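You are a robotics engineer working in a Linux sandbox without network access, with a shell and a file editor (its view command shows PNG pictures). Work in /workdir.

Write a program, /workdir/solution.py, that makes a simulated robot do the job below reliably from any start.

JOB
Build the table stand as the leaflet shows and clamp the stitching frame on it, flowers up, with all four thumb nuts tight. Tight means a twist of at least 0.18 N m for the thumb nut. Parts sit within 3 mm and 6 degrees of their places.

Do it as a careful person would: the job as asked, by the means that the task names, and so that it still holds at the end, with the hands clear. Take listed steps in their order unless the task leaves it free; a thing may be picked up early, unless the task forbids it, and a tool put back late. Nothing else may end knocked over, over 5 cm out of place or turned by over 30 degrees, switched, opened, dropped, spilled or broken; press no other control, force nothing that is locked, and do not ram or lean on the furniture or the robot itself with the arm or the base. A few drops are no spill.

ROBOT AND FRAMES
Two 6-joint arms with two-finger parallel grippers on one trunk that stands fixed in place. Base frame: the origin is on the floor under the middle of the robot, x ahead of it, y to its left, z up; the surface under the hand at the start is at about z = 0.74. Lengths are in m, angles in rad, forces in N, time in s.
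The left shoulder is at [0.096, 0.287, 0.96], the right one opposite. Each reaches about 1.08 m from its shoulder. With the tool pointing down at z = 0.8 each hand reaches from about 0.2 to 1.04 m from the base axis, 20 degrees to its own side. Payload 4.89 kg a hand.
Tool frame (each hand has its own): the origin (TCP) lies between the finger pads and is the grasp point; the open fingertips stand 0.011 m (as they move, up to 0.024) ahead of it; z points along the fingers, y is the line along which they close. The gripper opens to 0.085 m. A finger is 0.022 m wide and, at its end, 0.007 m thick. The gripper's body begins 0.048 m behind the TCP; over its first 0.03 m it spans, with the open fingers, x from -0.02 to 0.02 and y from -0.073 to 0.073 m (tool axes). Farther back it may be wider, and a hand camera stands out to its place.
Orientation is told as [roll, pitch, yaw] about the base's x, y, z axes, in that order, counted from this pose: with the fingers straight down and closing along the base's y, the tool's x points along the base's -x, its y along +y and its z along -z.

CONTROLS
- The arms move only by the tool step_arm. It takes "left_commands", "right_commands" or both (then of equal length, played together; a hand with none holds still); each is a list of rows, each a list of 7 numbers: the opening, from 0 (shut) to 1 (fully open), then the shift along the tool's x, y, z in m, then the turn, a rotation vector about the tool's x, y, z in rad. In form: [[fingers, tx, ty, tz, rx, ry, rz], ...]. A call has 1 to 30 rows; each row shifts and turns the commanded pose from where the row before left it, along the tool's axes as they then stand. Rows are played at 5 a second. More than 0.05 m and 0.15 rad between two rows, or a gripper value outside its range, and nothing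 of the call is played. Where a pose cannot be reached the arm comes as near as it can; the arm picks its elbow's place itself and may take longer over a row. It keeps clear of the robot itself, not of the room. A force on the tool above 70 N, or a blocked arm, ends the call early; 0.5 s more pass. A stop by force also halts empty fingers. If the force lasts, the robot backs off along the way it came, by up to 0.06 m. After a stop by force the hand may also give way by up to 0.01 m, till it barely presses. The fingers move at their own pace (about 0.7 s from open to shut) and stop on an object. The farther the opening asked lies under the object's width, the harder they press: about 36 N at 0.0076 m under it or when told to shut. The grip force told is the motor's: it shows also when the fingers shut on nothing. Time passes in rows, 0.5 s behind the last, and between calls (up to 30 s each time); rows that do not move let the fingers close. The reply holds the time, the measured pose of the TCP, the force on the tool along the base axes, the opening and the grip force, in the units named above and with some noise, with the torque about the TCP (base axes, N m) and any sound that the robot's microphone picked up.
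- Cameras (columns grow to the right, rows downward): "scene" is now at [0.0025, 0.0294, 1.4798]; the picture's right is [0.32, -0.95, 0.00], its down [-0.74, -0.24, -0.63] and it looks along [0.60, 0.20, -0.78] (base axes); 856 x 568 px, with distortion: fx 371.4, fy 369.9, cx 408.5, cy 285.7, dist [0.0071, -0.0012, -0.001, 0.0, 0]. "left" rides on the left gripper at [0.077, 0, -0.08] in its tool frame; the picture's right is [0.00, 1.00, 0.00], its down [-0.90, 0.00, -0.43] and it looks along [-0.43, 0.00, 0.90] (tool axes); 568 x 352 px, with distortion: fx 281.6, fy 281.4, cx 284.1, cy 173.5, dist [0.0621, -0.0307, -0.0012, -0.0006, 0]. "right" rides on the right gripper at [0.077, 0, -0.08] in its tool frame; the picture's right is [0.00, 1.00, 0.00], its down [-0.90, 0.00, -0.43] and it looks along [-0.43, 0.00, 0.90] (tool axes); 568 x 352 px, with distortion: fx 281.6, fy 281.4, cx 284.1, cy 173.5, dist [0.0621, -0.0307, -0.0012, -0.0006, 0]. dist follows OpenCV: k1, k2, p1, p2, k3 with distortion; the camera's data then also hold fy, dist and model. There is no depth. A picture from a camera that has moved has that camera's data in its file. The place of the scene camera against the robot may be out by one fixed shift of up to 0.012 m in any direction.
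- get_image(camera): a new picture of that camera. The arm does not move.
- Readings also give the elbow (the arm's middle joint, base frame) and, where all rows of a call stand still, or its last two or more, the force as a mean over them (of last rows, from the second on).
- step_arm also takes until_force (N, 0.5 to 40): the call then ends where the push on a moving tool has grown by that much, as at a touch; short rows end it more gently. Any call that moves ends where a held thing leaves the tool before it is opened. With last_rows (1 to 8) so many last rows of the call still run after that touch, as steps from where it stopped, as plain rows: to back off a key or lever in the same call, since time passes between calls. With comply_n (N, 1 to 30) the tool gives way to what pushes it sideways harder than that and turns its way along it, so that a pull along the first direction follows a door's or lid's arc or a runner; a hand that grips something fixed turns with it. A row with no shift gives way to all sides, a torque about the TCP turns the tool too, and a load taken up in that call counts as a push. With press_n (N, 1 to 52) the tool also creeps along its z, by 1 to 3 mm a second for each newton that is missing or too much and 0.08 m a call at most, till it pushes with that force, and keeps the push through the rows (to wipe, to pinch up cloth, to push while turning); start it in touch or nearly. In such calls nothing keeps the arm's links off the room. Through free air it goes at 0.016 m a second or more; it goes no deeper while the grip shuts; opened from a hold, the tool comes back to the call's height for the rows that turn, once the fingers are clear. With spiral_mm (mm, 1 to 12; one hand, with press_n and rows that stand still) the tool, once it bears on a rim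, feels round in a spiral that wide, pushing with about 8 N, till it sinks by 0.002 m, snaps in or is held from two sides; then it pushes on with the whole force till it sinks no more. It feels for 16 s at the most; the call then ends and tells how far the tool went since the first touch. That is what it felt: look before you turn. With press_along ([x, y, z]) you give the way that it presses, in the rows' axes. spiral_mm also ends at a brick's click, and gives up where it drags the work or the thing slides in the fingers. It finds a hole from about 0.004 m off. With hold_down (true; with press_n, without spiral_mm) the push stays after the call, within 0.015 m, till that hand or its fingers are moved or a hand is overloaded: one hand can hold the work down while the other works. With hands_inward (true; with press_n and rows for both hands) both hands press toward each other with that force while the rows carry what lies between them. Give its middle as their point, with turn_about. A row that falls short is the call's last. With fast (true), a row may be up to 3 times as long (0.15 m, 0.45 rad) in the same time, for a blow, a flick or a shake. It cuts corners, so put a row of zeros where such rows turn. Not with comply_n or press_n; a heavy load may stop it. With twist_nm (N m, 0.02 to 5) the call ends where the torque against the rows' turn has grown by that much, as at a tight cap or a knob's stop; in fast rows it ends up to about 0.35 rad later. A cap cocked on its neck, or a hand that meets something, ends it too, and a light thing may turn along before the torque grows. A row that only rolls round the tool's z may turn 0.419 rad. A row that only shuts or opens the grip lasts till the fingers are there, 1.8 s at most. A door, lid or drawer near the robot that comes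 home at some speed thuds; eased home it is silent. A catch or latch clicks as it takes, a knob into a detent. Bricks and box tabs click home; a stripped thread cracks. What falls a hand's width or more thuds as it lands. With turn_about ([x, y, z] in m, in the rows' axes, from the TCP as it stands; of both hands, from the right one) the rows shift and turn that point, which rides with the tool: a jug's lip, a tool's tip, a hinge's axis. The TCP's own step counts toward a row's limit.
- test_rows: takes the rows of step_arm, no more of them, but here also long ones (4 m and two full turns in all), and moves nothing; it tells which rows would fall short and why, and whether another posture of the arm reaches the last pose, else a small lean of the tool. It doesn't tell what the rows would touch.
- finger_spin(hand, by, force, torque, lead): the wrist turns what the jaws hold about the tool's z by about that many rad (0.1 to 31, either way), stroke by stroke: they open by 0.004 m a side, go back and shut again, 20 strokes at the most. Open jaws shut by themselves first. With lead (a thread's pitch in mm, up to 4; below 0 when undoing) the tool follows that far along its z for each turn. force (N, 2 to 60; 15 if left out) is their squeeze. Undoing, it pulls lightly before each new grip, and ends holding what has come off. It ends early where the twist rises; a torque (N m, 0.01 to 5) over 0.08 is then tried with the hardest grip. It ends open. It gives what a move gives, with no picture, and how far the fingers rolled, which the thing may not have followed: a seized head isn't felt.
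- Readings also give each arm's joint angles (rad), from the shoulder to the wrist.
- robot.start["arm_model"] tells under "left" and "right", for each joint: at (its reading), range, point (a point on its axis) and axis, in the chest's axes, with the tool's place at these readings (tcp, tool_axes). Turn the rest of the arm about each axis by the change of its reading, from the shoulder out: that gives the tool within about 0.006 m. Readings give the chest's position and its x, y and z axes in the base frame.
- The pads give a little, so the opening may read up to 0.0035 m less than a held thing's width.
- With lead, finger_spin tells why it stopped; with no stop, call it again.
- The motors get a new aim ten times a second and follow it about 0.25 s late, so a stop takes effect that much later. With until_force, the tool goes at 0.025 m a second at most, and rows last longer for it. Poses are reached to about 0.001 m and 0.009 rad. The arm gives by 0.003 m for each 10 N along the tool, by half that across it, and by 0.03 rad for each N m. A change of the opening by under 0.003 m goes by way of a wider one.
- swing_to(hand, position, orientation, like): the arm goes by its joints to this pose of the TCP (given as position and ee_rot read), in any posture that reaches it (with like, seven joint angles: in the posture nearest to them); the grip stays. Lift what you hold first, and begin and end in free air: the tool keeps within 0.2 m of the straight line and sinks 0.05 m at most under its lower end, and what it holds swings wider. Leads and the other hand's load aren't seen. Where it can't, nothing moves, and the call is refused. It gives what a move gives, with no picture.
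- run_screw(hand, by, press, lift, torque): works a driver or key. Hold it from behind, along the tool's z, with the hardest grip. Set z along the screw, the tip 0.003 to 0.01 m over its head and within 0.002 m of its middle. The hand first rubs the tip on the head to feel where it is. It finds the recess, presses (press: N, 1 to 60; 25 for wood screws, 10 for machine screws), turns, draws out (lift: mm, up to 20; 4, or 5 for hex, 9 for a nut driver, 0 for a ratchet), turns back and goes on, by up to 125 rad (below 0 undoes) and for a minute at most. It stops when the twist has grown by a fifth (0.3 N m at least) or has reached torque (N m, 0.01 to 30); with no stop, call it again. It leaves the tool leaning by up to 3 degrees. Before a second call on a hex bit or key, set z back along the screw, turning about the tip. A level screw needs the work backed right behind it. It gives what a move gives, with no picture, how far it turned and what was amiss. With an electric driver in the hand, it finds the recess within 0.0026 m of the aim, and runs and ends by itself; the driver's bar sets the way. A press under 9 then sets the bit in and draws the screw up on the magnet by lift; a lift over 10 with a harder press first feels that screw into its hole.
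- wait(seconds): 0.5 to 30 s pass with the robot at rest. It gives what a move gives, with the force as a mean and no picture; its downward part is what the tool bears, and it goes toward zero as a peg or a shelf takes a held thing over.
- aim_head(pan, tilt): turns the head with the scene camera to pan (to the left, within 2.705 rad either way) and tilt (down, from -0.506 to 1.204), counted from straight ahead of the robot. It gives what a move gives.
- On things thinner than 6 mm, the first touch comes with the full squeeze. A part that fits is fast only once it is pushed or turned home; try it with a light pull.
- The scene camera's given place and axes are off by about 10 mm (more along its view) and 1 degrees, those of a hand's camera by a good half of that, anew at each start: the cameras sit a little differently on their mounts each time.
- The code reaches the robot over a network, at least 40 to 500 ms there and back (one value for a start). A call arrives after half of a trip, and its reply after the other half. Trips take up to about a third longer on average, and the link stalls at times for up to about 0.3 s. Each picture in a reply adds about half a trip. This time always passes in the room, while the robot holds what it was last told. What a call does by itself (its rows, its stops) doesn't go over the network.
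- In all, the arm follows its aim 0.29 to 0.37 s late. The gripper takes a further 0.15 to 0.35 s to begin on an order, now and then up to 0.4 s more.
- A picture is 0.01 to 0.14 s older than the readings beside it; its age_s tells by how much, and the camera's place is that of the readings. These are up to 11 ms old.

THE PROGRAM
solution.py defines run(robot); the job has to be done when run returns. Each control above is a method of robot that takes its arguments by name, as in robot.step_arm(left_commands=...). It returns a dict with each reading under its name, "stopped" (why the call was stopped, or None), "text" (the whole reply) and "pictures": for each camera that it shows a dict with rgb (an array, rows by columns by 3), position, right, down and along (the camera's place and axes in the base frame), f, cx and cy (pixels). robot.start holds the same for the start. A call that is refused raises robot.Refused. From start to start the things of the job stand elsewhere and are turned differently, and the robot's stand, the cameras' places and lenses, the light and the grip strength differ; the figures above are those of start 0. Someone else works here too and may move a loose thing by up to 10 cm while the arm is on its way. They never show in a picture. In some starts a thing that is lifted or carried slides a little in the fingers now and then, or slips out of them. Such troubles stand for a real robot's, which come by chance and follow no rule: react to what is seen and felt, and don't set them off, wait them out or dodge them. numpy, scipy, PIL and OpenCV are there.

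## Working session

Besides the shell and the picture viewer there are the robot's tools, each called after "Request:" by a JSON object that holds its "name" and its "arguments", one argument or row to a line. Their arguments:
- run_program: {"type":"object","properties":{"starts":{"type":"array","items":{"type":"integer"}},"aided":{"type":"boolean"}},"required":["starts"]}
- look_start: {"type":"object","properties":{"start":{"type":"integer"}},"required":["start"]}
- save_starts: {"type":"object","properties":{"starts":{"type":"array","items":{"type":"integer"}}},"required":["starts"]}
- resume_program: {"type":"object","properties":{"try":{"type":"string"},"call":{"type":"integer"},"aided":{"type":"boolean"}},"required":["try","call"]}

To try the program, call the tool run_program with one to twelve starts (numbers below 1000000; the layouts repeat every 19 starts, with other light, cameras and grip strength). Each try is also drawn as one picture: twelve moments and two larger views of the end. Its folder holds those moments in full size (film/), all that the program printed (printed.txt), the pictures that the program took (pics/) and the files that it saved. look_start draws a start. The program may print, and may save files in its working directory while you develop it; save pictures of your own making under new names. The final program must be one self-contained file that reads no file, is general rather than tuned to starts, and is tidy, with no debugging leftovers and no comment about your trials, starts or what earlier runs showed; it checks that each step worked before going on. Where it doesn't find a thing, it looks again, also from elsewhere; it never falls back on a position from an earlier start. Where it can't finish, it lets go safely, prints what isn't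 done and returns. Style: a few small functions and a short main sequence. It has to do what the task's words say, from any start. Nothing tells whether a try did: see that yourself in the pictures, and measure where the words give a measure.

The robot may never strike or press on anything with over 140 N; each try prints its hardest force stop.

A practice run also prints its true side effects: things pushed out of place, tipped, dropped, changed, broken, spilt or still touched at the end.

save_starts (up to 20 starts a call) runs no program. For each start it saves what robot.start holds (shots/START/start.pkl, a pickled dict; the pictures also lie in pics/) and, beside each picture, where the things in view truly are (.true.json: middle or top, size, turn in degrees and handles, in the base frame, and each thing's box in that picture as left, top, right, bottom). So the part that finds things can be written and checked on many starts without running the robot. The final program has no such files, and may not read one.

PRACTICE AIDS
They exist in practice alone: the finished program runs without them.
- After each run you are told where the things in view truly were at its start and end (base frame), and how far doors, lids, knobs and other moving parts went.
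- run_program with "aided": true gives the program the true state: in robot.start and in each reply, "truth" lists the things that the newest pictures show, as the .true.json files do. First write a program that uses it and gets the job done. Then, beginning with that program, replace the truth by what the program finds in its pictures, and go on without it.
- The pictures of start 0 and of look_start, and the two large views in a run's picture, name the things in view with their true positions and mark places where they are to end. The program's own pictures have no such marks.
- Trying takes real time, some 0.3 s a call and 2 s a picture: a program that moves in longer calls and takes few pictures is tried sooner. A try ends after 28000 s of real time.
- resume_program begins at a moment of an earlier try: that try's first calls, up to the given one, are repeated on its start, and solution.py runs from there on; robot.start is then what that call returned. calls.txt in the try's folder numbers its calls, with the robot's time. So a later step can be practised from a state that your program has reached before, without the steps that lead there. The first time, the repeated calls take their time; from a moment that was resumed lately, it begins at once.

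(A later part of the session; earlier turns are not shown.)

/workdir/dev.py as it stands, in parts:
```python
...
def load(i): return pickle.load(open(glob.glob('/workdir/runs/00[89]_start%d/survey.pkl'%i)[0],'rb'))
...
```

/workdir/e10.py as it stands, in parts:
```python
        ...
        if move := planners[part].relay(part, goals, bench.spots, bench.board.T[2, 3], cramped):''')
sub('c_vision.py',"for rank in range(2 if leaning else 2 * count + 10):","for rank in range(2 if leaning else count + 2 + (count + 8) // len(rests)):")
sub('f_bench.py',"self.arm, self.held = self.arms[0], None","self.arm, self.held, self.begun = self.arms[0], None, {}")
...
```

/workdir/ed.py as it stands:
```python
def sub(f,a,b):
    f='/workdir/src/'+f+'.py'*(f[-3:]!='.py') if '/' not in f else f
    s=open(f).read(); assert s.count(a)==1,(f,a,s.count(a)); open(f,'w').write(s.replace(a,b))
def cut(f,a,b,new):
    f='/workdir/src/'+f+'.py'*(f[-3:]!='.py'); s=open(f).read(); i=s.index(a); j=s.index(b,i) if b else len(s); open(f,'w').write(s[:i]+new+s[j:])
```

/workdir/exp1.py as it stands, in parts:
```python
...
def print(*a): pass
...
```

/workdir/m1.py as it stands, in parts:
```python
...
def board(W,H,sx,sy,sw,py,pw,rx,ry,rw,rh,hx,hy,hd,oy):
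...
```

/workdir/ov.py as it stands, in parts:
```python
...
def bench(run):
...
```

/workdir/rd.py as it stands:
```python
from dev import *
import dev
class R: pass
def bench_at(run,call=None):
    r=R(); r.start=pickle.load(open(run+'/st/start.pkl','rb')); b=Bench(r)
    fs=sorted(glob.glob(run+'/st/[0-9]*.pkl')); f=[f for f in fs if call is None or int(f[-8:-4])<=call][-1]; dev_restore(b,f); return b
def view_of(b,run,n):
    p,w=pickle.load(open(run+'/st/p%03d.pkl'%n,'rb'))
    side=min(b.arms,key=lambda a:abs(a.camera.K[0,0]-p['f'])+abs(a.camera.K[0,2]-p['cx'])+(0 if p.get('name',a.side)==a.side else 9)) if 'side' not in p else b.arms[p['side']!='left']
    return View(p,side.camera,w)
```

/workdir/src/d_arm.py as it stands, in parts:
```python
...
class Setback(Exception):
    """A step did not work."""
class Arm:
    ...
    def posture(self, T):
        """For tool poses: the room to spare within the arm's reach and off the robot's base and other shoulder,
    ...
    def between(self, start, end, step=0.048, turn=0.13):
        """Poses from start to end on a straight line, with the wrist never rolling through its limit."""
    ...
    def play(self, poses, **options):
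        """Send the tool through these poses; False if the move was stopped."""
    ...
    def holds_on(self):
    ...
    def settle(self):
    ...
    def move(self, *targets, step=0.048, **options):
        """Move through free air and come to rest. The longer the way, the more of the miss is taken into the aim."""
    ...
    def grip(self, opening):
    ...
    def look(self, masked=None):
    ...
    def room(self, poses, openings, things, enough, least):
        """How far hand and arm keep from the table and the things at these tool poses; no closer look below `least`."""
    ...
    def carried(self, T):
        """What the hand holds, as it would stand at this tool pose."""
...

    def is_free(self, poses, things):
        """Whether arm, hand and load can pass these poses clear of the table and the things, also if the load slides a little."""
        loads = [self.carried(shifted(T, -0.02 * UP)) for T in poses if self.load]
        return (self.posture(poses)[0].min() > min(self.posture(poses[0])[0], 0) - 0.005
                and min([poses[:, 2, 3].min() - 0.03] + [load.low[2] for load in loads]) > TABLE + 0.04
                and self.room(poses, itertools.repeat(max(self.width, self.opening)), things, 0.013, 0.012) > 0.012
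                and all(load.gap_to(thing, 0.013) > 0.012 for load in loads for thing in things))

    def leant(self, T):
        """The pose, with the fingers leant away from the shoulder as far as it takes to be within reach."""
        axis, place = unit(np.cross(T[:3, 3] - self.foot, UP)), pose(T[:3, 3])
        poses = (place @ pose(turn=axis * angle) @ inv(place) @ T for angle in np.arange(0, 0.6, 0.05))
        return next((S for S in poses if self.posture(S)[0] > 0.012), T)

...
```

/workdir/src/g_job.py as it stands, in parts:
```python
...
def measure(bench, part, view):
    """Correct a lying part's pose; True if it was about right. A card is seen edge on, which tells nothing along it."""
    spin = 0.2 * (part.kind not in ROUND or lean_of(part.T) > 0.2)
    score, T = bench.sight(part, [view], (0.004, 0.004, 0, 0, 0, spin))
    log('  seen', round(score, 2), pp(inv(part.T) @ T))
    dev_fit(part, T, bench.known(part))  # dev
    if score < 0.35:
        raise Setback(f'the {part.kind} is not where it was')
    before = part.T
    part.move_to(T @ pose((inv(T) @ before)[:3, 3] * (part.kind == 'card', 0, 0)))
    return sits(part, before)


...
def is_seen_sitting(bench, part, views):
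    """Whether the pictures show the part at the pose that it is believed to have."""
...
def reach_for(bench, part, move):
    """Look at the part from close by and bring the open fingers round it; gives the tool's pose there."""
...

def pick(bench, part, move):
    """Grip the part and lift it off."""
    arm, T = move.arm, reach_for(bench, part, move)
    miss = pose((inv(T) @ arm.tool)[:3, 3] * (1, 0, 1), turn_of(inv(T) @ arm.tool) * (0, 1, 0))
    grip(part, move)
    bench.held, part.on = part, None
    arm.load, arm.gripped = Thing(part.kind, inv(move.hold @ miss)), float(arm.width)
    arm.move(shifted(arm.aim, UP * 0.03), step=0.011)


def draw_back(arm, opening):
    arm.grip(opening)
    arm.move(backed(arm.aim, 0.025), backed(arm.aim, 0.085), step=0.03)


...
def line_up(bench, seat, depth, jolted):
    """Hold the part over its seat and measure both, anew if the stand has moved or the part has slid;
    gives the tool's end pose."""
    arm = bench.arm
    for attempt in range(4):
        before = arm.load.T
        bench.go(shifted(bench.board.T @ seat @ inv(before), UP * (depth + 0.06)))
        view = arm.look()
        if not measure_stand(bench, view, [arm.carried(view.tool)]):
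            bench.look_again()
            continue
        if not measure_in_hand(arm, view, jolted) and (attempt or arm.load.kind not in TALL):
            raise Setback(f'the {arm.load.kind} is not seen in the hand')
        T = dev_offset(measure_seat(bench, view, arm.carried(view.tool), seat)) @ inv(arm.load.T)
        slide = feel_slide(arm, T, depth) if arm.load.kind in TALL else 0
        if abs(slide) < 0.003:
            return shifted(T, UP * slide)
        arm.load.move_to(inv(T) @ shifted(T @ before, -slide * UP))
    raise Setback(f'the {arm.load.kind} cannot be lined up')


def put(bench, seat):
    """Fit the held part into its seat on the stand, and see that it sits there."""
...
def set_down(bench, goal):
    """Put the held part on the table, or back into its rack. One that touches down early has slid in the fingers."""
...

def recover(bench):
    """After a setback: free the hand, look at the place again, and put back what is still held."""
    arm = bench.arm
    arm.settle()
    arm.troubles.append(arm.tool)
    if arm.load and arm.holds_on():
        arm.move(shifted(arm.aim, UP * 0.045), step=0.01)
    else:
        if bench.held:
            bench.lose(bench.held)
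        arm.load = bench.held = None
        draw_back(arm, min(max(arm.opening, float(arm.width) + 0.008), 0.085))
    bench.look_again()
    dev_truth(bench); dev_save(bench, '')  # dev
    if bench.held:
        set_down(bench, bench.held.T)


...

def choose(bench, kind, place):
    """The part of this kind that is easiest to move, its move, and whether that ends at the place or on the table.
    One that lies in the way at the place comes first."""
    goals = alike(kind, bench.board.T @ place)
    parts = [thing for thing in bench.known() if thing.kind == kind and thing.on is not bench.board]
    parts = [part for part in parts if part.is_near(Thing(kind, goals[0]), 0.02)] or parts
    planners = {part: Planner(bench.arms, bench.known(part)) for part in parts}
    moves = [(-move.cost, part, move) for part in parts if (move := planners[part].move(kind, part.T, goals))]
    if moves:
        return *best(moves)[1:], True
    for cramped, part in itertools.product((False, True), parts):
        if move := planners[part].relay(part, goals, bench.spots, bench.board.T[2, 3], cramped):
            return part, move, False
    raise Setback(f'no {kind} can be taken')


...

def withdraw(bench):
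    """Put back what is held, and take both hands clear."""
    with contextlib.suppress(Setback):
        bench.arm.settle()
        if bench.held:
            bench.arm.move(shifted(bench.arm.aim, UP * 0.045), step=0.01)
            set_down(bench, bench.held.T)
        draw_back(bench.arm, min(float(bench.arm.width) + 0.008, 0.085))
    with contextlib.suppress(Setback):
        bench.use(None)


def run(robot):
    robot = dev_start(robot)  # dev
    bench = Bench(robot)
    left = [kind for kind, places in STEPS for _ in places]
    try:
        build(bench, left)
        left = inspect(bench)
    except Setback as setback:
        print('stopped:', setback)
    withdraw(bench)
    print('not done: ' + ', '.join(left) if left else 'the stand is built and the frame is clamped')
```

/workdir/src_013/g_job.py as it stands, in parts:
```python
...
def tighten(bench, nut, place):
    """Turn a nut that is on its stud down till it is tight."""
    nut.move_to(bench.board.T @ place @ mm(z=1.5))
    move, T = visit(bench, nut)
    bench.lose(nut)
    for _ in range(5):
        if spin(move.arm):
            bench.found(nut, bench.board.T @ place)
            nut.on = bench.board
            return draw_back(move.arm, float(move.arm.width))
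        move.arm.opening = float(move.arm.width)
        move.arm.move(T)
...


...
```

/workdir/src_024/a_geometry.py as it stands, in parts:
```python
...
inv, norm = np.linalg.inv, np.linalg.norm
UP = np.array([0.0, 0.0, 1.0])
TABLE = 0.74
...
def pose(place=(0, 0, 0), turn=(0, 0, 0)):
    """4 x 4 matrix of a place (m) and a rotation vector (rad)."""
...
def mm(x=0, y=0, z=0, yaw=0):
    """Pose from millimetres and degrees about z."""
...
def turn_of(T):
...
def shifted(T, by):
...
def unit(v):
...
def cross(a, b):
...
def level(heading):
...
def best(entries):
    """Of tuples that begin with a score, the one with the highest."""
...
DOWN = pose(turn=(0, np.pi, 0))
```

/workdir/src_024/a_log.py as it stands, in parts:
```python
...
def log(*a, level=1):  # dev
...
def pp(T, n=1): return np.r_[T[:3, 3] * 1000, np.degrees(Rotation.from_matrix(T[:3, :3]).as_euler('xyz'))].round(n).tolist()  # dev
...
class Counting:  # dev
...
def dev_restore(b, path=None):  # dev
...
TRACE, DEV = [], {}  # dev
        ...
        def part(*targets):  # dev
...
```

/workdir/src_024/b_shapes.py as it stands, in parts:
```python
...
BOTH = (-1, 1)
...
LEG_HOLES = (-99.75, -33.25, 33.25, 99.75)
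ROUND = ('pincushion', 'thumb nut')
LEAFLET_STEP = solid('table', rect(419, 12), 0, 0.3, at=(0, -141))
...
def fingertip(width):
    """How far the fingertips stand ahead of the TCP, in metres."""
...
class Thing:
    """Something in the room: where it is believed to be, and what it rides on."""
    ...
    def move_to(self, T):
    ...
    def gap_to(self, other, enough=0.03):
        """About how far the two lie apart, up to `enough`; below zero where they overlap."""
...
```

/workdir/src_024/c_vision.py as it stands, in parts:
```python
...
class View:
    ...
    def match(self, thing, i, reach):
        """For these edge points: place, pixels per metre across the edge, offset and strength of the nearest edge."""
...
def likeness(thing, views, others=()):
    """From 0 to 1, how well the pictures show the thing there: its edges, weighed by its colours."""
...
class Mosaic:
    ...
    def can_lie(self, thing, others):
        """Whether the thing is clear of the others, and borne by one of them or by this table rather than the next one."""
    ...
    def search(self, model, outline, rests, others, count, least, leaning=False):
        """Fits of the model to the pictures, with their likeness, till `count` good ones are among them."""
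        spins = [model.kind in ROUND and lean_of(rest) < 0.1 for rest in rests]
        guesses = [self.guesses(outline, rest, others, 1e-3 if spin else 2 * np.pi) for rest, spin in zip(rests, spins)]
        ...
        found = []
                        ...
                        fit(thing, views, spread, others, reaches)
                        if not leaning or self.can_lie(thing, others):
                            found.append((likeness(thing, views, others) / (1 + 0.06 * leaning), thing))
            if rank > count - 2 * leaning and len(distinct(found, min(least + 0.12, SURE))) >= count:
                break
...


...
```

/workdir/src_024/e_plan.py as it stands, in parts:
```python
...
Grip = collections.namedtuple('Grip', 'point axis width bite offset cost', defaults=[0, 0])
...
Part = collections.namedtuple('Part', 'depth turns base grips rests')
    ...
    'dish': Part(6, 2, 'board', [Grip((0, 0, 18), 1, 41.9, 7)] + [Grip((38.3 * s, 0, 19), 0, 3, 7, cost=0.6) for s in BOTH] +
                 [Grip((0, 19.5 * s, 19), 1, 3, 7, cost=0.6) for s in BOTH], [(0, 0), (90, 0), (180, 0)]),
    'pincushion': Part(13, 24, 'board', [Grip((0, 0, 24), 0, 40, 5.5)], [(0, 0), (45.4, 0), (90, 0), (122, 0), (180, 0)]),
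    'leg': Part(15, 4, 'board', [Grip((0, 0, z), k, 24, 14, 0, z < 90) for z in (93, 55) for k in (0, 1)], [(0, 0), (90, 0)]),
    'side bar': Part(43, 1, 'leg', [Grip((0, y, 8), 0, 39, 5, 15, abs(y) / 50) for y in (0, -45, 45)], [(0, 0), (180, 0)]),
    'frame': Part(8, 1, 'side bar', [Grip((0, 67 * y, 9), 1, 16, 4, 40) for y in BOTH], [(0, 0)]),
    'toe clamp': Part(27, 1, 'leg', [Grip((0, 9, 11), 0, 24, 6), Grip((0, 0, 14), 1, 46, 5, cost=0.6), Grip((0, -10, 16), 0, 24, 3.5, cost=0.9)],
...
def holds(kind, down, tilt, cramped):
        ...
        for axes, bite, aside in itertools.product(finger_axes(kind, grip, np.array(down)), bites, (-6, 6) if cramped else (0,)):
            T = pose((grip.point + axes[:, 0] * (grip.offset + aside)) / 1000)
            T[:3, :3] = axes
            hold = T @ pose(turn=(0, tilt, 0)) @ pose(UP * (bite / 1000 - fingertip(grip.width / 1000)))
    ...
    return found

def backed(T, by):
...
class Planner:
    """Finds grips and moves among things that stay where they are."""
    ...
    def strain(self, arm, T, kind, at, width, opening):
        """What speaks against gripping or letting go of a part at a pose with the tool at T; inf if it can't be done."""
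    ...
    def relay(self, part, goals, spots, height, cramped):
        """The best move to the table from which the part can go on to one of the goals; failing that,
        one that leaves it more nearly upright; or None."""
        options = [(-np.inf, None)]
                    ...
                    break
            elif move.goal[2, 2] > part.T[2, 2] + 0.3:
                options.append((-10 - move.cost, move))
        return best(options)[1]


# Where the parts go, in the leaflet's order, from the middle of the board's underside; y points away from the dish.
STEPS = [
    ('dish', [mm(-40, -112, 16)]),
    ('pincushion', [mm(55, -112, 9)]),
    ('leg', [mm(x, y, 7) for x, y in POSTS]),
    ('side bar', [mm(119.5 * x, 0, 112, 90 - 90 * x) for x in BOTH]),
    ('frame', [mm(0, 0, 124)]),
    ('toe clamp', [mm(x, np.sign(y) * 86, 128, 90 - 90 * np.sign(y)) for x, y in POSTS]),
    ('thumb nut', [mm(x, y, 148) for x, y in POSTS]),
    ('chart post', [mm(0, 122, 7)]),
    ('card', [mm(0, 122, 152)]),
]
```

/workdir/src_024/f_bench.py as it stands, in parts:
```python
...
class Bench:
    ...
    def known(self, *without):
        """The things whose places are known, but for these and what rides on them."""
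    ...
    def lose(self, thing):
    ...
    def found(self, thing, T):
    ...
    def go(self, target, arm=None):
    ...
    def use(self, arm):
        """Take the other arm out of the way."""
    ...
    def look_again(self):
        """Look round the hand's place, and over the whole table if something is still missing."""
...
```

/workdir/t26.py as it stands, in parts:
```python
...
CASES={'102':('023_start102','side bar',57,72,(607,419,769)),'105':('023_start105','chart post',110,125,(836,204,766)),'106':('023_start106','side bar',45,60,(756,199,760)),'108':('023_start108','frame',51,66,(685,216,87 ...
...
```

```bash
cd /workdir && grep -v "mount\|miss\|review t\|travel\| pic " runs/024_start203/log.txt | cut -c1-220 | tail -92 | head -75
```

```text
  recall side bar board 0.13 [-1.6, -3.6, 23.5, 2.9, -5.6, -0.8]
  recall side bar board 0.18 [3.1, 6.0, -6.1, -0.1, -26.4, 0.1]
  search side bar 4 4 [(0.46, [805.0, 402.0, 780.0, 180.0, 0.0, 59.0]), (0.45, [820.0, -90.0, 780.0, 180.0, 0.0, 0.0])]
  search side bar 52 0 [(0.81, [803.0, 403.0, 752.0, -6.0, -1.0, -121.0]), (0.36, [805.0, 404.0, 791.0, -170.0, 24.0, 63.0])]
==== call 221 cpu 174 real 876
side bar [120.0, 0.0, 112.0, 0.0, 0.0, 0.0] True 0.29 left [725.1, 511.1, 739.1, 0.0, 0.0, -0.4] [-15.0, 0.0, 25.8, 180.0, 0.0, 90.0] 0.057 
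  seen 0.84 [-0.2, 0.1, 0.0, 0.0, 0.0, -0.1]
  gripped 39.2 of 39.0 [-0.3  0.   0.3] 640.0 36.0
  stand 0.74 270 [0.48, -0.2, 0.0, 0.0, 0.0, -0.01]
  in hand 0.8 [-0.2, -0.4, -0.0, 0.0, 0.0, -0.3] of 0.8 0.8 0.81
  seat 0.0 0 [0.0, -0.0, -0.0, 0.0, 0.0, -0.0]
    peck 0 [0.14, -0.94, 42.7, 0.03, -0.12, -0.21] F [-1.1 -0.6  9.2] M [ 0.09  0.03 -0.03] 652.1
    peck 1 [1.14, -1.24, 42.7, 0.14, -0.23, -0.21] F [-0.6  0.7  9.7] M [ 0.07  0.12 -0.01] 655.7
    peck 2 [-0.96, 0.06, 37.8, 0.03, -0.12, -0.21] F [-1.  -0.2 -0.4] M [-0.05  0.    0.01] 659.5
    lower [-0.35, 0.32, -0.0, 0.14, -0.29, -0.09] [-0.4  1.5  2.3] [ 0.04 -0.26  0.04] 663.8 False
   stopped stopped in row 3 (left hand): the force on the tool changed by as much as was asked; the commanded p [-0.9  0.6  1. ] [698.9, 97.5, 876.5, -179.9, -0.4, -1.4] 0.0388
    borne True -0.0003130006958063092
  placed side bar 0.83 [-0.8, -0.5, 0.0, 0.0, 0.0, -0.1] of 0.83 0.77
==== call 239 cpu 175 real 908
side bar [-120.0, 0.0, 112.0, 0.0, 0.0, 180.0] True 0.99 left [803.3, 402.7, 751.8, -6.4, -0.7, -120.7] [29.0, 0.0, 29.6, 174.0, 0.0, 90.0] 0.057 
  seen 0.17 [-5.8, -3.9, -0.4, -0.1, 0.5, -4.1]
SETBACK the side bar is not where it was
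  review board 0.78 [-0.3, 0.3, 0.0, 0.0, 0.0, 0.0]
  review leg rack 0.73 [-1.6, -0.2, 0.0, 0.0, 0.0, 0.0]
  review frame 0.77 [0.1, 0.5, 0.0, 0.0, 0.0, 0.0]
  review side bar 0.47 [-4.5, 4.3, 0.5, -0.1, 0.6, -5.6]
TRUTH 12 {'name': 'side bar', 'centre': [0.812, 0.405, 0.75], 'size': [0.039, 0.228, 0.02], 'yaw': -128.0, 'tilt': 0, 'foot_top_z': [0.74, 0.76]}
==== call 255 cpu 177 real 933
side bar [-120.0, 0.0, 112.0, 0.0, 0.0, 180.0] True 0.99 left [809.3, 404.4, 751.8, -6.4, -0.7, -126.4] [29.0, 0.0, 29.6, 174.0, 0.0, 90.0] 0.057 
  seen 0.39 [-4.1, -1.1, -0.1, -0.0, 0.2, -2.2]
  seen 0.39 [-0.0, -6.6, -0.7, -0.0, 0.0, -0.2]
  gripped 0.0 of 39.0 [ 1.2 -0.4  0. ] 727.2 28.4
SETBACK the side bar is not in the grip
  review leg rack 0.79 [-0.3, 0.1, 0.0, 0.0, 0.0, 0.0]
  review frame 0.75 [-0.1, 0.1, 0.0, 0.0, 0.0, 0.0]
  review side bar 0.48 [2.1, 7.8, 0.8, 0.0, -0.2, 1.5]
TRUTH 11 {'name': 'side bar', 'centre': [0.812, 0.405, 0.75], 'size': [0.039, 0.228, 0.02], 'yaw': -128.0, 'tilt': 0, 'foot_top_z': [0.74, 0.76]}
==== call 274 cpu 180 real 957
side bar [-120.0, 0.0, 112.0, 0.0, 0.0, 180.0] True 1.0 left [810.4, 405.9, 751.8, -6.4, -0.7, -127.3] [-17.0, 0.0, 21.6, 155.0, 0.0, 90.0] 0.057 
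  seen 0.57 [-2.6, -0.4, -0.0, -0.0, 0.1, -1.2]
  gripped 8.4 of 39.0 [ 0.4 -0.5  1.4] 769.7 35.2
SETBACK the side bar is not in the grip
  review board 0.77 [-0.1, 0.1, 0.0, 0.0, 0.0, -0.0]
  review leg rack 0.81 [0.8, -0.3, 0.0, 0.0, 0.0, -0.1]
  review frame 0.76 [0.0, -0.0, 0.0, 0.0, 0.0, -0.1]
  review side bar 0.13 [2.0, -0.4, -0.1, 0.0, -0.3, 3.0]
  recall side bar board 0.15 [0.3, -1.1, -0.8, -6.1, 1.6, -0.9]
  search side bar 6 2 [(0.81, [824.0, 422.0, 739.0, 0.0, 0.0, -131.0]), (0.41, [814.0, 247.0, 780.0, 180.0, 0.0, 180.0])]
==== call 291 cpu 197 real 1001
side bar [-120.0, 0.0, 112.0, 0.0, 0.0, 180.0] True 0.4 left [823.9, 421.9, 739.1, 0.0, 0.0, -130.7] [-15.0, 0.0, 25.8, 180.0, 0.0, 90.0] 0.057 
  seen 0.89 [-0.3, -0.5, 0.0, 0.0, 0.0, 0.0]
  gripped 39.3 of 39.0 [-0.4  0.1  0.5] 826.9 35.5
DROP side bar [801.5, 396.8, 944.5, -179.9, -0.2, -70.0]
SETBACK dev drop
  review board 0.79 [0.0, 0.1, 0.0, 0.0, 0.0, -0.0]
  review leg rack 0.78 [-0.2, 0.5, 0.0, 0.0, 0.0, 0.1]
  review frame 0.75 [-0.1, 0.1, 0.0, 0.0, 0.0, -0.0]
  recall side bar board 0.16 [6.0, 3.9, 19.0, 1.8, -0.1, 0.1]
  search side bar 6 2 [(0.82, [823.0, 428.0, 739.0, 0.0, 0.0, -144.0]), (0.42, [814.0, 199.0, 780.0, 180.0, 0.0, 180.0])]
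==== call 311 cpu 211 real 1043
side bar [-120.0, 0.0, 112.0, 0.0, 0.0, 180.0] True 0.29 left [822.5, 428.4, 739.1, 0.0, 0.0, -143.6] [-15.0, 0.0, 25.8, 180.0, 0.0, 90.0] 0.057 
  seen 0.9 [-0.1, -0.3, 0.0, 0.0, 0.0, 0.0]
  gripped 39.0 of 39.0 [ 0.4 -0.8  0.5] 886.8 35.6
  stand 0.8 250 [0.27, -0.09, 0.0, 0.0, 0.0, -0.05]
  in hand 0.83 [-0.1, -0.4, 0.0, 0.0, -0.0, 0.1] of 0.83 0.85 0.84
  seat 0.0 0 [-0.0, -0.0, -0.0, 0.0, 0.0, -0.0]
    peck 0 [-0.77, -0.2, 37.3, -0.03, 0.17, -0.04] F [ 0.1 -0.7 -0.5] M [ 0.01 -0.03 -0.03] 900.1
    lower [0.06, -0.82, 0.0, -0.03, 0.0, -0.04] [-1.6 -0.4  4.1] [-0.08  0.25  0.07] 904.3 False
    borne True 0.0004956769320552112
  placed side bar 0.84 [-0.6, 0.6, 0.0, 0.0, 0.0, 0.1] of 0.84 0.83
==== call 324 cpu 213 real 1064
frame [0.0, 0.0, 124.0, 0.0, 0.0, 0.0] True 0.14 left [593.6, 517.4, 739.1, 0.0, 0.0, -90.4] [-40.0, 67.0, 29.4, 180.0, 0.0, 180.0] 0.034 
  seen 0.82 [-0.4, -0.3, 0.0, 0.0, 0.0, 0.0]
  gripped 0.0 of 16.0 [ 0.4  0.6 -0.5] 920.2 28.3
SETBACK the frame is not in the grip
```

```bash
cd /workdir && python - <<'E'
import glob,re,collections,numpy as np
S=collections.defaultdict(list);Rv=collections.defaultdict(list)
for f in glob.glob('runs/0[12][0-9]_start*/log.txt'):
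    if int(f[5:8])<18: continue
    kind=None
    for l in open(f):
        if m:=re.match(r'([a-z ]+) \[.*\] (True|False)',l): kind=m[1]
        if m:=re.match(r'  seen ([\d.]+)',l): S[kind].append(float(m[1]))
        if m:=re.match(r'  review ([a-z ]+) ([\d.]+)',l): Rv[m[1]].append(float(m[2]))
for D in S,Rv:
  for k,v in D.items(): v=sorted(v); print(k,len(v),[x for x in v if x<.62][:45],np.median(v))
  print()
E
```

```text
dish 54 [] 0.77
pincushion 62 [0.44, 0.47, 0.5, 0.54, 0.55, 0.59] 0.76
leg 167 [0.16, 0.16, 0.61, 0.61] 0.76
side bar 98 [0.17, 0.39, 0.39, 0.57] 0.89
frame 47 [0.2, 0.56] 0.81
toe clamp 114 [0.15, 0.15] 0.84
thumb nut 89 [0.56] 0.72
chart post 19 [] 0.84
card 17 [0.59] 0.71

board 155 [0.06, 0.46, 0.46, 0.49, 0.51, 0.51, 0.53, 0.57, 0.58, 0.59, 0.59, 0.59, 0.59, 0.59, 0.6, 0.6, 0.61, 0.61, 0.61] 0.72
frame 78 [0.03, 0.22] 0.78
side bar 70 [0.02, 0.03, 0.13, 0.32, 0.4, 0.41, 0.47, 0.48, 0.51, 0.52, 0.58, 0.6] 0.84
leg rack 133 [0.19, 0.32, 0.6, 0.61] 0.86
toe clamp 404 [0.0, 0.0, 0.1, 0.11, 0.18, 0.22, 0.24, 0.27, 0.31, 0.32, 0.33, 0.36, 0.36, 0.38, 0.4, 0.42, 0.43, 0.44, 0.46, 0.46, 0.53, 0.54, 0.55, 0.56, 0.57, 0.57, 0.59, 0.6, 0.6, 0.61, 0.61, 0.61, 0.61] 0.76
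thumb nut 411 [0.0, 0.06, 0.11, 0.18, 0.22, 0.26, 0.26, 0.27, 0.28, 0.29, 0.31, 0.33, 0.35, 0.36, 0.36, 0.42, 0.42, 0.44, 0.44, 0.45, 0.45, 0.46, 0.5, 0.51, 0.52, 0.54, 0.56, 0.56, 0.57, 0.57, 0.57, 0.57, 0.57, 0.59, 0.6, 0.6, 0.61, 0.61] 0.74
post rack 110 [0.09, 0.5, 0.52, 0.55] 0.85
holder 113 [0.37, 0.4, 0.61] 0.82
chart post 76 [0.53, 0.54, 0.57, 0.59, 0.6] 0.79
card 80 [0.57, 0.6, 0.6, 0.6, 0.61] 0.755
leg 118 [0.17, 0.53, 0.53, 0.56, 0.58, 0.59, 0.59, 0.61] 0.72
leaflet 26 [0.12, 0.26, 0.31, 0.33, 0.38, 0.38, 0.41, 0.42, 0.43, 0.44, 0.45, 0.45, 0.46, 0.46, 0.46, 0.46, 0.47, 0.47, 0.47, 0.48, 0.5, 0.52, 0.55, 0.55, 0.58] 0.46
dish 8 [0.03, 0.04, 0.25, 0.28, 0.42, 0.43, 0.43, 0.58] 0.35
pincushion 11 [] 0.71
```

```bash
cd /workdir && python - <<'E'
from ed import *
sub('e_plan','''for s in BOTH], [(0, 0), (90, 0), (180, 0)]),
    'pincushion\'''','''for s in BOTH], [(0, 0), (90, 0), (0, 90), (180, 0)]),
    'pincushion\'''')
sub('e_plan','''    'side bar': Part(43, 1, 'leg', [Grip((0, y, 8), 0, 39, 5, 15, abs(y) / 50) for y in (0, -45, 45)], [(0, 0), (180, 0)]),
''','''    'side bar': Part(43, 1, 'leg', [Grip((0, y, 8), 0, 39, 5, 15, abs(y) / 50) for y in (0, -45, 45)] +
                     [Grip((15, 0, 9.7), 2, 19.4, 5), Grip((-14, 0, 6), 2, 12, 6)],
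                     [(0, 0), (0, 45), (0, -45), (0, 90), (0, -90), (180, 0)]),
''')
sub('e_plan','''            T = pose((grip.point + axes[:, 0] * (grip.offset + aside)) / 1000)
''','''            T = pose((grip.point + axes[:, 0] * (np.multiply((1, 1, 0), grip.offset) + aside)) / 1000)
''')
sub('c_vision','''                        if not leaning or self.can_lie(thing, others):
                            found.append((likeness(thing, views, others) / (1 + 0.06 * leaning), thing))
''','''                        doubt = 0.06 * leaning + 0.2 * (thing.kind == 'dish' and thing.T[2, 2] < -0.5)
                        if not leaning or self.can_lie(thing, others):
                            found.append((likeness(thing, views, others) / (1 + doubt), thing))
''')
sub('c_vision','''        """Fits of the model to the pictures, with their likeness, till `count` good ones are among them."""''',
'''        """Fits of the model to the pictures, with their likeness, till `count` good ones are among them.
        The outline of an upturned dish fits an upright one too, so it counts for less."""''')
sub('g_job','''    if score < 0.35:
        raise Setback(f'the {part.kind} is not where it was')
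''','''    if score < 0.35:
        bench.lose(part)
        raise Setback(f'the {part.kind} is not where it was')
''')
cut('g_job','def pick(','def draw_back','''def lift(bench):
    """Raise the load a little, and take it out from under anything that stands over it."""
    arm, things = bench.arm, bench.known()
    arm.move(shifted(arm.aim, UP * 0.03), step=0.011)
    for by, heading in itertools.product((0, 0.03, 0.06), np.arange(8) * np.pi / 4):
        aside = shifted(arm.aim, by * level(heading))
        way = np.array(arm.between(arm.aim, aside, 0.01) + arm.between(aside, shifted(aside, UP * 0.1), 0.01))
        if arm.keeps_off(way, things, 0.001):
            log('   lift aside', by, heading) if by else 0  # dev
            return by and arm.move(aside, step=0.02)


def pick(bench, part, move):
    """Grip the part and lift it off."""
    arm, T = move.arm, reach_for(bench, part, move)
    miss = pose((inv(T) @ arm.tool)[:3, 3] * (1, 0, 1), turn_of(inv(T) @ arm.tool) * (0, 1, 0))
    bench.lose(part)
    grip(part, move)
    bench.found(part, part.T)
    bench.held, arm.load, arm.gripped = part, Thing(part.kind, inv(move.hold @ miss)), float(arm.width)
    lift(bench)


''')
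cut('d_arm','    def is_free(','    def leant(','''    def keeps_off(self, poses, things, gap, slide=0):
        """Whether arm, hand and load keep this far from the things at these poses, also if the load slides down."""
        loads = (self.carried(shifted(T, -slide * UP)) for T in poses if self.load)
        return (self.room(poses, itertools.repeat(max(self.width, self.opening)), things, gap + 0.001, gap) > gap
                and all(load.gap_to(thing, gap + 0.001) > gap for load in loads for thing in things))

    def is_free(self, poses, things):
        """Whether the arm can pass these poses, well above the table and clear of the things."""
        lowest = min([poses[:, 2, 3].min() - 0.03] + [self.carried(T).low[2] - 0.02 for T in poses if self.load])
        return (lowest > TABLE + 0.04 and self.posture(poses)[0].min() > min(self.posture(poses[0])[0], 0) - 0.005
                and self.keeps_off(poses, things, 0.012, 0.02))

''')
cut('g_job','def recover(','    bench.look_again()\n    dev_truth','''def recover(bench):
    """After a setback: free the hand, look at the place again, and put back what is still held."""
    arm = bench.arm
    arm.settle()
    arm.troubles.append(arm.tool)
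    if bench.held and not arm.holds_on():
        bench.lose(bench.held)
        arm.load = bench.held = None
    with contextlib.suppress(Setback):
        free_hand(arm)
''')
sub('g_job','''def recover(''','''def free_hand(arm):
    """Lift what the hand holds, or else open it and draw it back."""
    if arm.load:
        arm.move(shifted(arm.aim, UP * 0.045), step=0.01)
    else:
        draw_back(arm, min(max(arm.opening, float(arm.width) + 0.008), 0.085))


def recover(''')
cut('g_job','def withdraw','def run(','''def withdraw(bench):
    """Put back what is held, and take both hands clear."""
    with contextlib.suppress(Setback):
        bench.arm.settle()
        free_hand(bench.arm)
        if bench.held:
            set_down(bench, bench.held.T)
    with contextlib.suppress(Setback):
        bench.use(None)


''')
E
cat t5.py; cat t29.py
```

```text
from dev import *
class R: pass
def sim(b,only=None):
    line=[]
    show=lambda m,p:'%s%.1f%s'%(m.arm.side[0].upper(),m.cost,'' if max(lean_of(p.T@m.hold),lean_of(m.goal@m.hold))<.1 else '/%d,%d'%(np.degrees(lean_of(p.T@m.hold)),np.degrees(lean_of(m.goal@m.hold))))
    for kind,gs in STEPS:
        line.append(kind.split()[-1][:4])
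        for g in sorted(gs,key=lambda T:-norm((b.board.T@T)[:3,3]-b.arms[0].foot)):
            if b.mounted(kind,g): continue
            for _ in range(3):
                try: p,m,direct=choose(b,kind,g)
                except Setback: line.append('NONE'); break
                if m.cost>.7 or not direct or _: line.append(show(m,p) if direct else 'via(%s %d)'%(show(m,p),np.degrees(np.arccos(np.clip(m.goal[2,2],-1,1)))))
                p.move_to(m.goal); p.on=b.board if direct else None
                if direct: break
    return line
def fresh(i):
    o,s=load(i); r=R(); r.start=s; b=Bench(r); dev_restore(b,'v/bench%d.pkl'%i)
    cams={a.side:a.camera for a in b.arms}; m=Mosaic([View(p,cams[side],.085) for t,side,p,_ in o if side=='right'],*AREA); b.edge=m.right_edge()
    for a in b.arms: a.surroundings=[Thing('s',pose((.7,b.edge,TABLE)),SURROUNDINGS)]
    b.spots+=[t.middle[:2] for t in b.known() if t.kind in PARTS and not t.on]; return b
if __name__=='__main__':
  for i in map(int,sys.argv[1:]):
    t0=time.time(); b=fresh(i); print(i,round(b.edge,2),' '.join(sim(b)),'t',round(time.time()-t0),flush=True)
from t26 import *
import dev
show=lambda m,p:'%s%.1f/%d,%d'%(m.arm.side[0].upper(),m.cost,np.degrees(lean_of(p.T@m.hold)),np.degrees(lean_of(m.goal@m.hold)))
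def chain(b,kind,part):
    g=[g for g in dict(STEPS)[kind] if not b.mounted(kind,g)][0]; t0=time.time(); line=[]
    for t in b.known():
        if t.kind==kind and t is not part and t.on is not b.board: t.kind='x'+kind
    for _ in range(4):
        try: p,m,direct=choose(b,kind,g)
        except Setback: line.append('NONE'); break
        line.append(show(m,p)+str(pp(inv(m.hold),0))); p.move_to(m.goal)
        if direct: break
    for t in b.all: t.kind=t.kind.lstrip('x')
    return line,round(time.time()-t0)
if __name__=='__main__':
  for key in sys.argv[1:]:
    if key=='101':
        b=bench_at('runs/023_start101',400); kind='thumb nut'; truth=np.array([.631,.036,.745])
        part=min((t for t in b.all if t.kind==kind and t.on is not b.board),key=lambda t:norm(t.middle-truth)); part.move_to(mm(631,36,739)); b.lost=[]
    else:
        run,kind,a,z,truth=CASES[key]; b=bench_at('runs/'+run); dev_restore(b,'st/%04d.pkl'%int(key))
        part=min((t for t in b.known() if t.kind==kind),key=lambda t:norm(t.middle-np.array(truth)/1000))
    print(key,*chain(b,kind,part),flush=True)
```

```bash
cd /workdir && python - <<'E'
from ed import *
sub('g_job','''        if direct:
            put(bench, seat)
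        else:
            set_down(bench, move.goal)
''','''        if direct:
            put(bench, seat)
            continue
        set_down(bench, move.goal)
        if not is_seen_sitting(bench, part, [move.arm.look()]):
            bench.lose(part)
            bench.look_again()
''')
sub('g_job','''    for _ in range(4):
        if part := bench.mounted''','''    for _ in range(5):
        if part := bench.mounted''')
E
export OMP_NUM_THREADS=1 OPENBLAS_NUM_THREADS=1; (python t5.py 0 1 2 3 4 5 6 7 8 9 > v/t5a.txt 2>&1 &) ; python t5.py 10 11 12 13 14 15 16 17 18 > v/t5b.txt 2>&1; sleep 20; cat v/t5a.txt v/t5b.txt; cat t26.py t20.py
```

```text
0 -0.22 dish pinc leg bar fram clam nut post card t 13
1 -0.32 dish pinc via(L1.6/35,55 89) L1.6/45,45 leg bar fram clam L1.1/12,12 nut post card t 47
2 -0.22 dish pinc leg bar fram clam nut via(L1.9/24,65 89) via(L2.3/45,45 0) L0.3 post card t 36
3 -0.17 dish pinc L0.8 leg bar fram clam nut post card t 20
4 -0.27 dish pinc leg bar fram clam R0.8 nut post card t 22
5 -0.27 dish L0.7 pinc leg bar via(L0.6 0) L0.3 fram clam L1.0/17,18 nut post card t 25
6 -0.27 dish pinc R0.8 leg bar fram clam L0.8/12,12 nut post card t 26
7 -0.22 dish L0.7 pinc R1.0/24,24 leg bar fram clam nut post card t 25
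8 -0.37 dish pinc R0.7 leg bar fram clam nut post card t 19
10 -0.27 dish pinc R0.9 leg bar fram clam nut post card L0.9/17,18 t 16
11 -0.27 dish L0.7 pinc R0.7 leg bar fram clam nut post card t 16
12 -0.22 dish pinc leg bar fram clam L1.0/17,18 nut post L0.7/12,12 card t 24
13 -0.27 dish L0.7 pinc R2.0/17,17 leg R0.7/17,17 bar fram clam L1.0/12,12 via(L1.5/17,18 0) L0.6 nut via(L0.8/12,11 0) L0.3 post L0.9/17,17 card L1.2/34,34 t 48
14 -0.22 dish L0.7 pinc R1.0/6,6 leg bar fram clam L0.8/6,6 L1.2/24,25 nut post card t 29
15 -0.37 dish pinc L1.0/24,25 leg bar fram clam nut L0.8 post card t 28
16 -0.27 dish pinc L0.7 leg bar fram clam via(R0.7/6,6 0) L0.3 nut post card t 22
17 -0.27 dish L0.9 pinc leg bar fram clam L1.2/24,25 nut post card t 27
18 -0.32 dish pinc L1.6/44,45 leg bar fram clam nut NONE post card t 17
from rd import *
import heapq
CASES={'102':('023_start102','side bar',57,72,(607,419,769)),'105':('023_start105','chart post',110,125,(836,204,766)),'106':('023_start106','side bar',45,60,(756,199,760)),'108':('023_start108','frame',51,66,(685,216,873))}
def call_of(run,n):
    for l in open('runs/%s/log.txt'%run):
        if l.startswith('      pic %d '%n): return int(l.split()[-1])
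def case(key):
    run,kind,a,z,truth=CASES[key]; b=bench_at('runs/'+run,call_of(run,a)); views=[view_of(b,'runs/'+run,n) for n in range(a,z+1)]
    parts=[t for t in b.known() if t.kind==kind and t.on is not b.board]
    part=min(parts,key=lambda t:b.sight(t,best_views(t,views,b.known(t),3))[0]); b.lose(part)
    return b,part,views,np.array(truth)/1000
def rest2(kind,rest,z,tilt):
    T = tilt@pose(turn=Rotation.from_euler('xy', rest, degrees=True).as_rotvec())
    corners = carry(T, SHAPES[kind].corners)
    return shifted(T, (*-(T[:3, :3] @ SHAPES[kind].middle)[:2], z - corners[:, 2].min()))
if __name__=='__main__':
  for key in sys.argv[1:]:
    b,part,views,truth=case(key); kind=part.kind; t0=time.time()
    m=Mosaic(views,truth[:2]-.2,truth[:2]+.3); others=b.known()
    tilts=[np.eye(4)]+[pose(turn=level(k*np.pi/4)*a) for a in (.14,.33,.6) for k in range(8)]
    ways=PARTS[kind].rests+[(0,90),(0,-90)]*(kind=='side bar')
    m.is_borne=lambda *a:True
    out=[]
    for way,tilt,h in itertools.product(ways,tilts,(0,.125) if kind=='frame' else (0,)):
        r=rest2(kind,way,b.board.T[2,3]+h,tilt)
        g=m.guesses(part.shape,r,others)
        T=next(g,None)
        if T is None: continue
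        th=Thing(kind,T); vs=best_views(th,views,others,3)
        l0=likeness(th,vs,others); t1=time.time()
        fit(th,vs,(.02,.02,.01,.15,.15,.3),others,(8,6,4,3,2,2)); l1=likeness(th,vs,others)
        out.append((round(l1,2),round(l0,2),way,np.degrees(turn_of(tilt)).round()[:2],(th.middle-truth)*1000,pp(th.T,0),round(time.time()-t1,2)))
    print(key,time.time()-t0,len(out))
    for o in sorted(out,key=lambda o:-o[0])[:12]: print(*o)
    print('far:',[o[0] for o in sorted(out,key=lambda o:-o[0]) if norm(o[4])>30][:5], 'l0 order',[(o[1],o[0]) for o in sorted(out,key=lambda o:-o[1])[:8]])
# drop planning test: t20.py seed kind layouts...
from t5 import *
rng=np.random.default_rng(int(sys.argv[1])); kinds=sys.argv[2].split(',')
show=lambda m,p:'%s%.1f/%d,%d'%(m.arm.side[0].upper(),m.cost,np.degrees(lean_of(p.T@m.hold)),np.degrees(lean_of(m.goal@m.hold)))
for i in map(int,sys.argv[3:]):
  for kind in kinds:
    kind=next(k for k in PARTS if kind in k); b=fresh(i); out=[]
    for k,gs in STEPS:
        for g in gs[:len(gs)-(k==kind)]:
            p=next((t for t in b.known() if t.kind==k and t.on is not b.board),None)
            if p: p.move_to(b.board.T@g); p.on=b.board
        if k==kind: break
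    p=next((t for t in b.known() if t.kind==kind and t.on is not b.board),None)
    if p is None: continue
    T0=p.T; g=gs[-1]; p.on=None
    for n in range(4):
        for _ in range(500):
            xy=T0[:2,3]+((b.board.T@g)[:2,3]-T0[:2,3])*rng.uniform(0,1)**2+rng.normal(0,.05,2); rest=PARTS[kind].rests[rng.integers(kind=='leg',len(PARTS[kind].rests))]
            onb=b.board.gap_from(np.array([[*xy,.75]]),.01)<0
            p.move_to(pose((*xy,0),UP*rng.uniform(0,7))@resting(kind,rest,b.board.T[2,3]+.022*onb))
            if xy[0]>.34 and all(p.gap_to(t)>(.003 if t is not b.board or not onb else -.001) for t in b.known(p)): break
        t0=time.time(); line=[]; at=pp(p.T,0)
        for _ in range(4):
            try: p,m,direct=choose(b,kind,g)
            except Setback: line.append('NONE%s gap%d'%([int(x) for x in pp(p.T,0)],1000*min(p.gap_to(t) for t in b.known(p) if not(onb and t is b.board)))); break
            line.append(show(m,p)); p.move_to(m.goal)
            if direct: break
        out.append('r%d%s:'%(max(rest,key=abs),'b'*int(onb))+'>'.join(line)+('(%ds)'%(time.time()-t0) if time.time()-t0>15 else ''))
    print(i,kind[-5:],*out,flush=True)
```

```bash
cd /workdir && export OMP_NUM_THREADS=1 OPENBLAS_NUM_THREADS=1; (python t20.py 1 bar 0 3 5 8 > v/a.txt 2>&1 &) ; python t20.py 2 bar,dish 7 10 2>&1 | cut -c1-400; cat t28.py; ls st | head; sleep 30; cat v/a.txt
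```

```text
<sys>:0: UserWarning: Gimbal lock detected. Setting third angle to zero since it is not possible to uniquely determine all angles.
7 e bar r90:L0.6/0,45>NONE[616, 577, 752, 0, 45, 180] gap30(29s) r180b:NONE[584, 351, 780, 180, 0, -5] gap18(20s) r45:NONE[605, 605, 752, 0, 45, 15] gap20(23s) r0:L0.3/0,0
7 dish r90:L2.1/54,35 r0b:L0.1/0,0 r90:NONE[578, 22, 759, 90, 0, 84] gap21 r90b:L2.0/54,35
10 e bar r-90b:L0.6/0,45>NONE[790, 419, 752, 0, -45, 90] gap30(33s) r90b:L0.6/0,45>NONE[790, 419, 752, 0, 45, -90] gap30(26s) r180b:NONE[798, 148, 780, -180, 0, -109] gap16 r90b:L0.6/0,45>NONE[790, 419, 752, 0, 45, -90] gap30(30s)
10 dish r90b:L2.4/34,55 r0:L0.4/0,0 r0b:L0.1/0,0 r0b:L0.1/0,0
from t26 import *
import dev
CASES['107']=('023_start107','leg',None,None,(825,38,772))
class O:
    def write(s,t): sys.stdout.write(t.replace('np.float64','').replace('.0,',','))
    def flush(s): pass
def L(*a,level=1):
    if 'review' not in a[0]: print(*a,file=O())
dev.log=L
for key in sys.argv[1:]:
    b,part,views,truth=case(key); t0=time.time(); print('==',key)
    b.review(views[:4]); print('lost',[t.kind for t in b.lost],round(time.time()-t0))
    if b.lost: b.review(views); print('lost',[t.kind for t in b.lost],round(time.time()-t0)); b.seek(views,True,.5,truth+.05)
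    print('lost',[t.kind for t in b.lost],round(time.time()-t0),[(t.middle-truth)*1000 for t in b.known() if t.kind==part.kind and norm(t.middle-truth)<.05])
    dev.LOG.append(0); os.makedirs('st',exist_ok=True); dev.CALLS[:]=[int(key),0,0]; dev.dev_save(b,''); dev.LOG.pop()
0102.pkl
0105.pkl
0106.pkl
0108.pkl
trace.pkl
<sys>:0: UserWarning: Gimbal lock detected. Setting third angle to zero since it is not possible to uniquely determine all angles.
0 e bar r45:NONE[857, 340, 753, 0, 45, 162] gap3 r0:L0.3/0,0 r90b:L0.8/5,45>NONE[771, 460, 753, 0, 45, -120] gap17(30s) r-90b:L0.7/0,45>NONE[645, 580, 753, 0, -45, 180] gap30(33s)
3 e bar r180:NONE[847, 624, 759, 180, 0, -171] gap30(17s) r180:NONE[888, 565, 759, 180, 0, -71] gap30 r-90b:L0.6/0,45>NONE[740, 519, 753, 0, -45, 90] gap24(26s) r90b:L0.6/0,45>NONE[740, 519, 753, 0, 45, -90] gap24(27s)
5 e bar r90:L0.6/0,45>NONE[687, 546, 753, 0, 45, 0] gap30(25s) r45b:L2.4/47,17>L0.3/0,0 r-45b:NONE[600, 324, 775, 0, -45, 31] gap6 r0b:L0.3/0,0
```

```bash
cd /workdir && python - <<'E'
from ed import *
sub('e_plan','''            elif move.goal[2, 2] > part.T[2, 2] + 0.3:''','''            elif move.goal[2, 2] > min(part.T[2, 2] + 0.3, 0.65):''')
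sub('e_plan','''        one that leaves it more nearly upright; or None."""''','''        one that leaves it more nearly upright, or lets it tip over onto its base; or None."""''')
E
export OMP_NUM_THREADS=1 OPENBLAS_NUM_THREADS=1; (python t28.py 102 > v/a.txt 2>&1 &) ; python t28.py 106 2>&1 | cut -c1-250; cat v/a.txt | cut -c1-250; python t29.py 102 106 105 108 2>&1 | cut -c1-400
```

```text
== 106
  search leaflet 1 11 []
  search side bar 12 2 [(0.75, [763, 201, 753, 0, -45, 3.0]), (0.4, [745, 200, 781, 180, 0, -177.0])]
  search thumb nut 6 3 []
lost ['thumb nut'] 30
  search thumb nut 6 2 [(0.75, [505, -232, 739, 0, 0, 13.0])]
lost [] 38
lost [] 38 [array([ 0.74,  1.49, -0.31])]
==== call 106 cpu 29 real 1797920499
102 ['L0.1/9,0[-15.0, -0.0, 26.0, 180.0, 0.0, -90.0]'] 0
106 ['NONE'] 26
105 ['L1.1/0,14[108.0, 0.0, -6.0, -76.0, 0.0, 90.0]', 'L2.2/54,35[60.0, 0.0, 117.0, -145.0, 0.0, 90.0]'] 9
108 ['L0.0/1,0[-40.0, -67.0, 29.0, 180.0, 0.0, 0.0]'] 0
```

```bash
cd /workdir && cat v/a.txt | cut -c1-250; python - <<'E'
from ed import *
sub('e_plan','''        return best(options)[1]

''','''        return best(options)[1]

    def push(self, part, spots):
        """An arm, its tool's pose and its way, to push the part with shut fingers to where it has more room; or None."""
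        def room(way):
            moved = Thing(part.kind, shifted(part.T, way))
            return sum(moved.gap_to(thing) for thing in self.things)

        ways = [0.04 * unit(np.append(spot - part.middle[:2], 0)) for spot in spots if norm(spot - part.middle[:2]) > 0.06]
        for way in sorted(ways, key=room, reverse=True)[:len(ways) // 2]:
            points = sorted(part.skin[::len(part.skin) // 40], key=lambda point: norm(np.cross(point - part.middle, way)))
            for tilt, point, turn, arm in itertools.product((0, 0.45, -0.45), points, range(4), self.arms):
                heading = np.arctan2(way[1], way[0]) + turn * np.pi / 2
                T = backed(pose(point - 0.4 * way - 0.004 * UP, UP * heading) @ pose(turn=(0, tilt, 0)) @ DOWN, fingertip(0))
                if all(self.strain(arm, shifted(T, k * way), part.kind, shifted(part.T, k * way), 0, 0) < np.inf for k in (0, 0.5, 1)):
                    return arm, T, way

''')
sub('g_job','''def choose(bench, kind, place):
    """The part of this kind that is easiest to move, its move, and whether that ends at the place or on the table.
    One that lies in the way at the place comes first."""''','''def nudge(bench, part):
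    """Push a part that cannot be gripped as it lies to where it has more room."""
    if push := Planner(bench.arms, bench.known(part)).push(part, bench.spots):
        arm, T, way = push
        log('nudge', arm.side, pp(part.T), pp(T), way * 1000)
        bench.use(arm).opening = 0
        bench.go(backed(T, 0.05))
        arm.move(T, until_force=4)
        arm.play(arm.between(T, shifted(T, way), 0.004), until_force=4)
    bench.lose(part)


def choose(bench, kind, place):
    """The part of this kind that is easiest to move, its move, and whether that ends at the place or on the table.
    One that lies in the way at the place comes first. If none can be gripped, one is nudged."""''')
sub('g_job','''    raise Setback(f'no {kind} can be taken')''','''    for part in parts[:1]:
        nudge(bench, part)
    raise Setback(f'no {kind} can be taken')''')
sub('g_job','''    if moves:
        return *best''','''    if kind in DEV.get('nudge', []): DEV['nudge'].remove(kind); nudge(bench, parts[0]); raise Setback('dev nudge')  # dev
    if moves:
        return *best''')
E
cat > t33.py <<'E'
from t26 import *
for key in sys.argv[1:]:
    if key=='101':
        b=bench_at('runs/023_start101',400); kind='thumb nut'; truth=np.array([.631,.036,.745])
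        part=min((t for t in b.all if t.kind==kind and t.on is not b.board),key=lambda t:norm(t.middle-truth)); part.move_to(mm(631,36,739)); b.lost=[]
    else:
        run,kind,a,z,truth=CASES[key]; b=bench_at('runs/'+run); dev_restore(b,'st/%04d.pkl'%int(key))
        part=min((t for t in b.known() if t.kind==kind),key=lambda t:norm(t.middle-np.array(truth)/1000))
    t0=time.time(); p=Planner(b.arms,b.known(part)).push(part,b.spots)
    print(key,pp(part.T,0),'board',pp(b.board.T,0),p and (p[0].side,pp(p[1],0),p[2]*1000),round(time.time()-t0),flush=True)
E
export OMP_NUM_THREADS=1 OPENBLAS_NUM_THREADS=1; python t33.py 101 102 106 105 2>&1 | cut -c1-400
```

```text

101 [631.0, 36.0, 739.0, 0.0, 0.0, 0.0] board [581.0, 209.0, 739.0, 0.0, 0.0, -90.0] None 98
102 [607.0, 417.0, 758.0, 9.0, 1.0, 180.0] board [618.0, 253.0, 739.0, 0.0, 0.0, 6.0] ('left', [604.0, 288.0, 797.0, -180.0, 0.0, -91.0], array([ 0.43, 40.  ,  0.  ])) 0
106 [764.0, 201.0, 753.0, 0.0, -45.0, 3.0] board [586.0, 203.0, 739.0, 0.0, 0.0, -0.0] None 55
105 [760.0, 207.0, 785.0, 104.0, -0.0, 88.0] board [675.0, 200.0, 739.0, 0.0, 0.0, -89.0] ('left', [844.0, 232.0, 794.0, -180.0, -26.0, -133.0], array([-27.46, -29.08,   0.  ])) 20
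```

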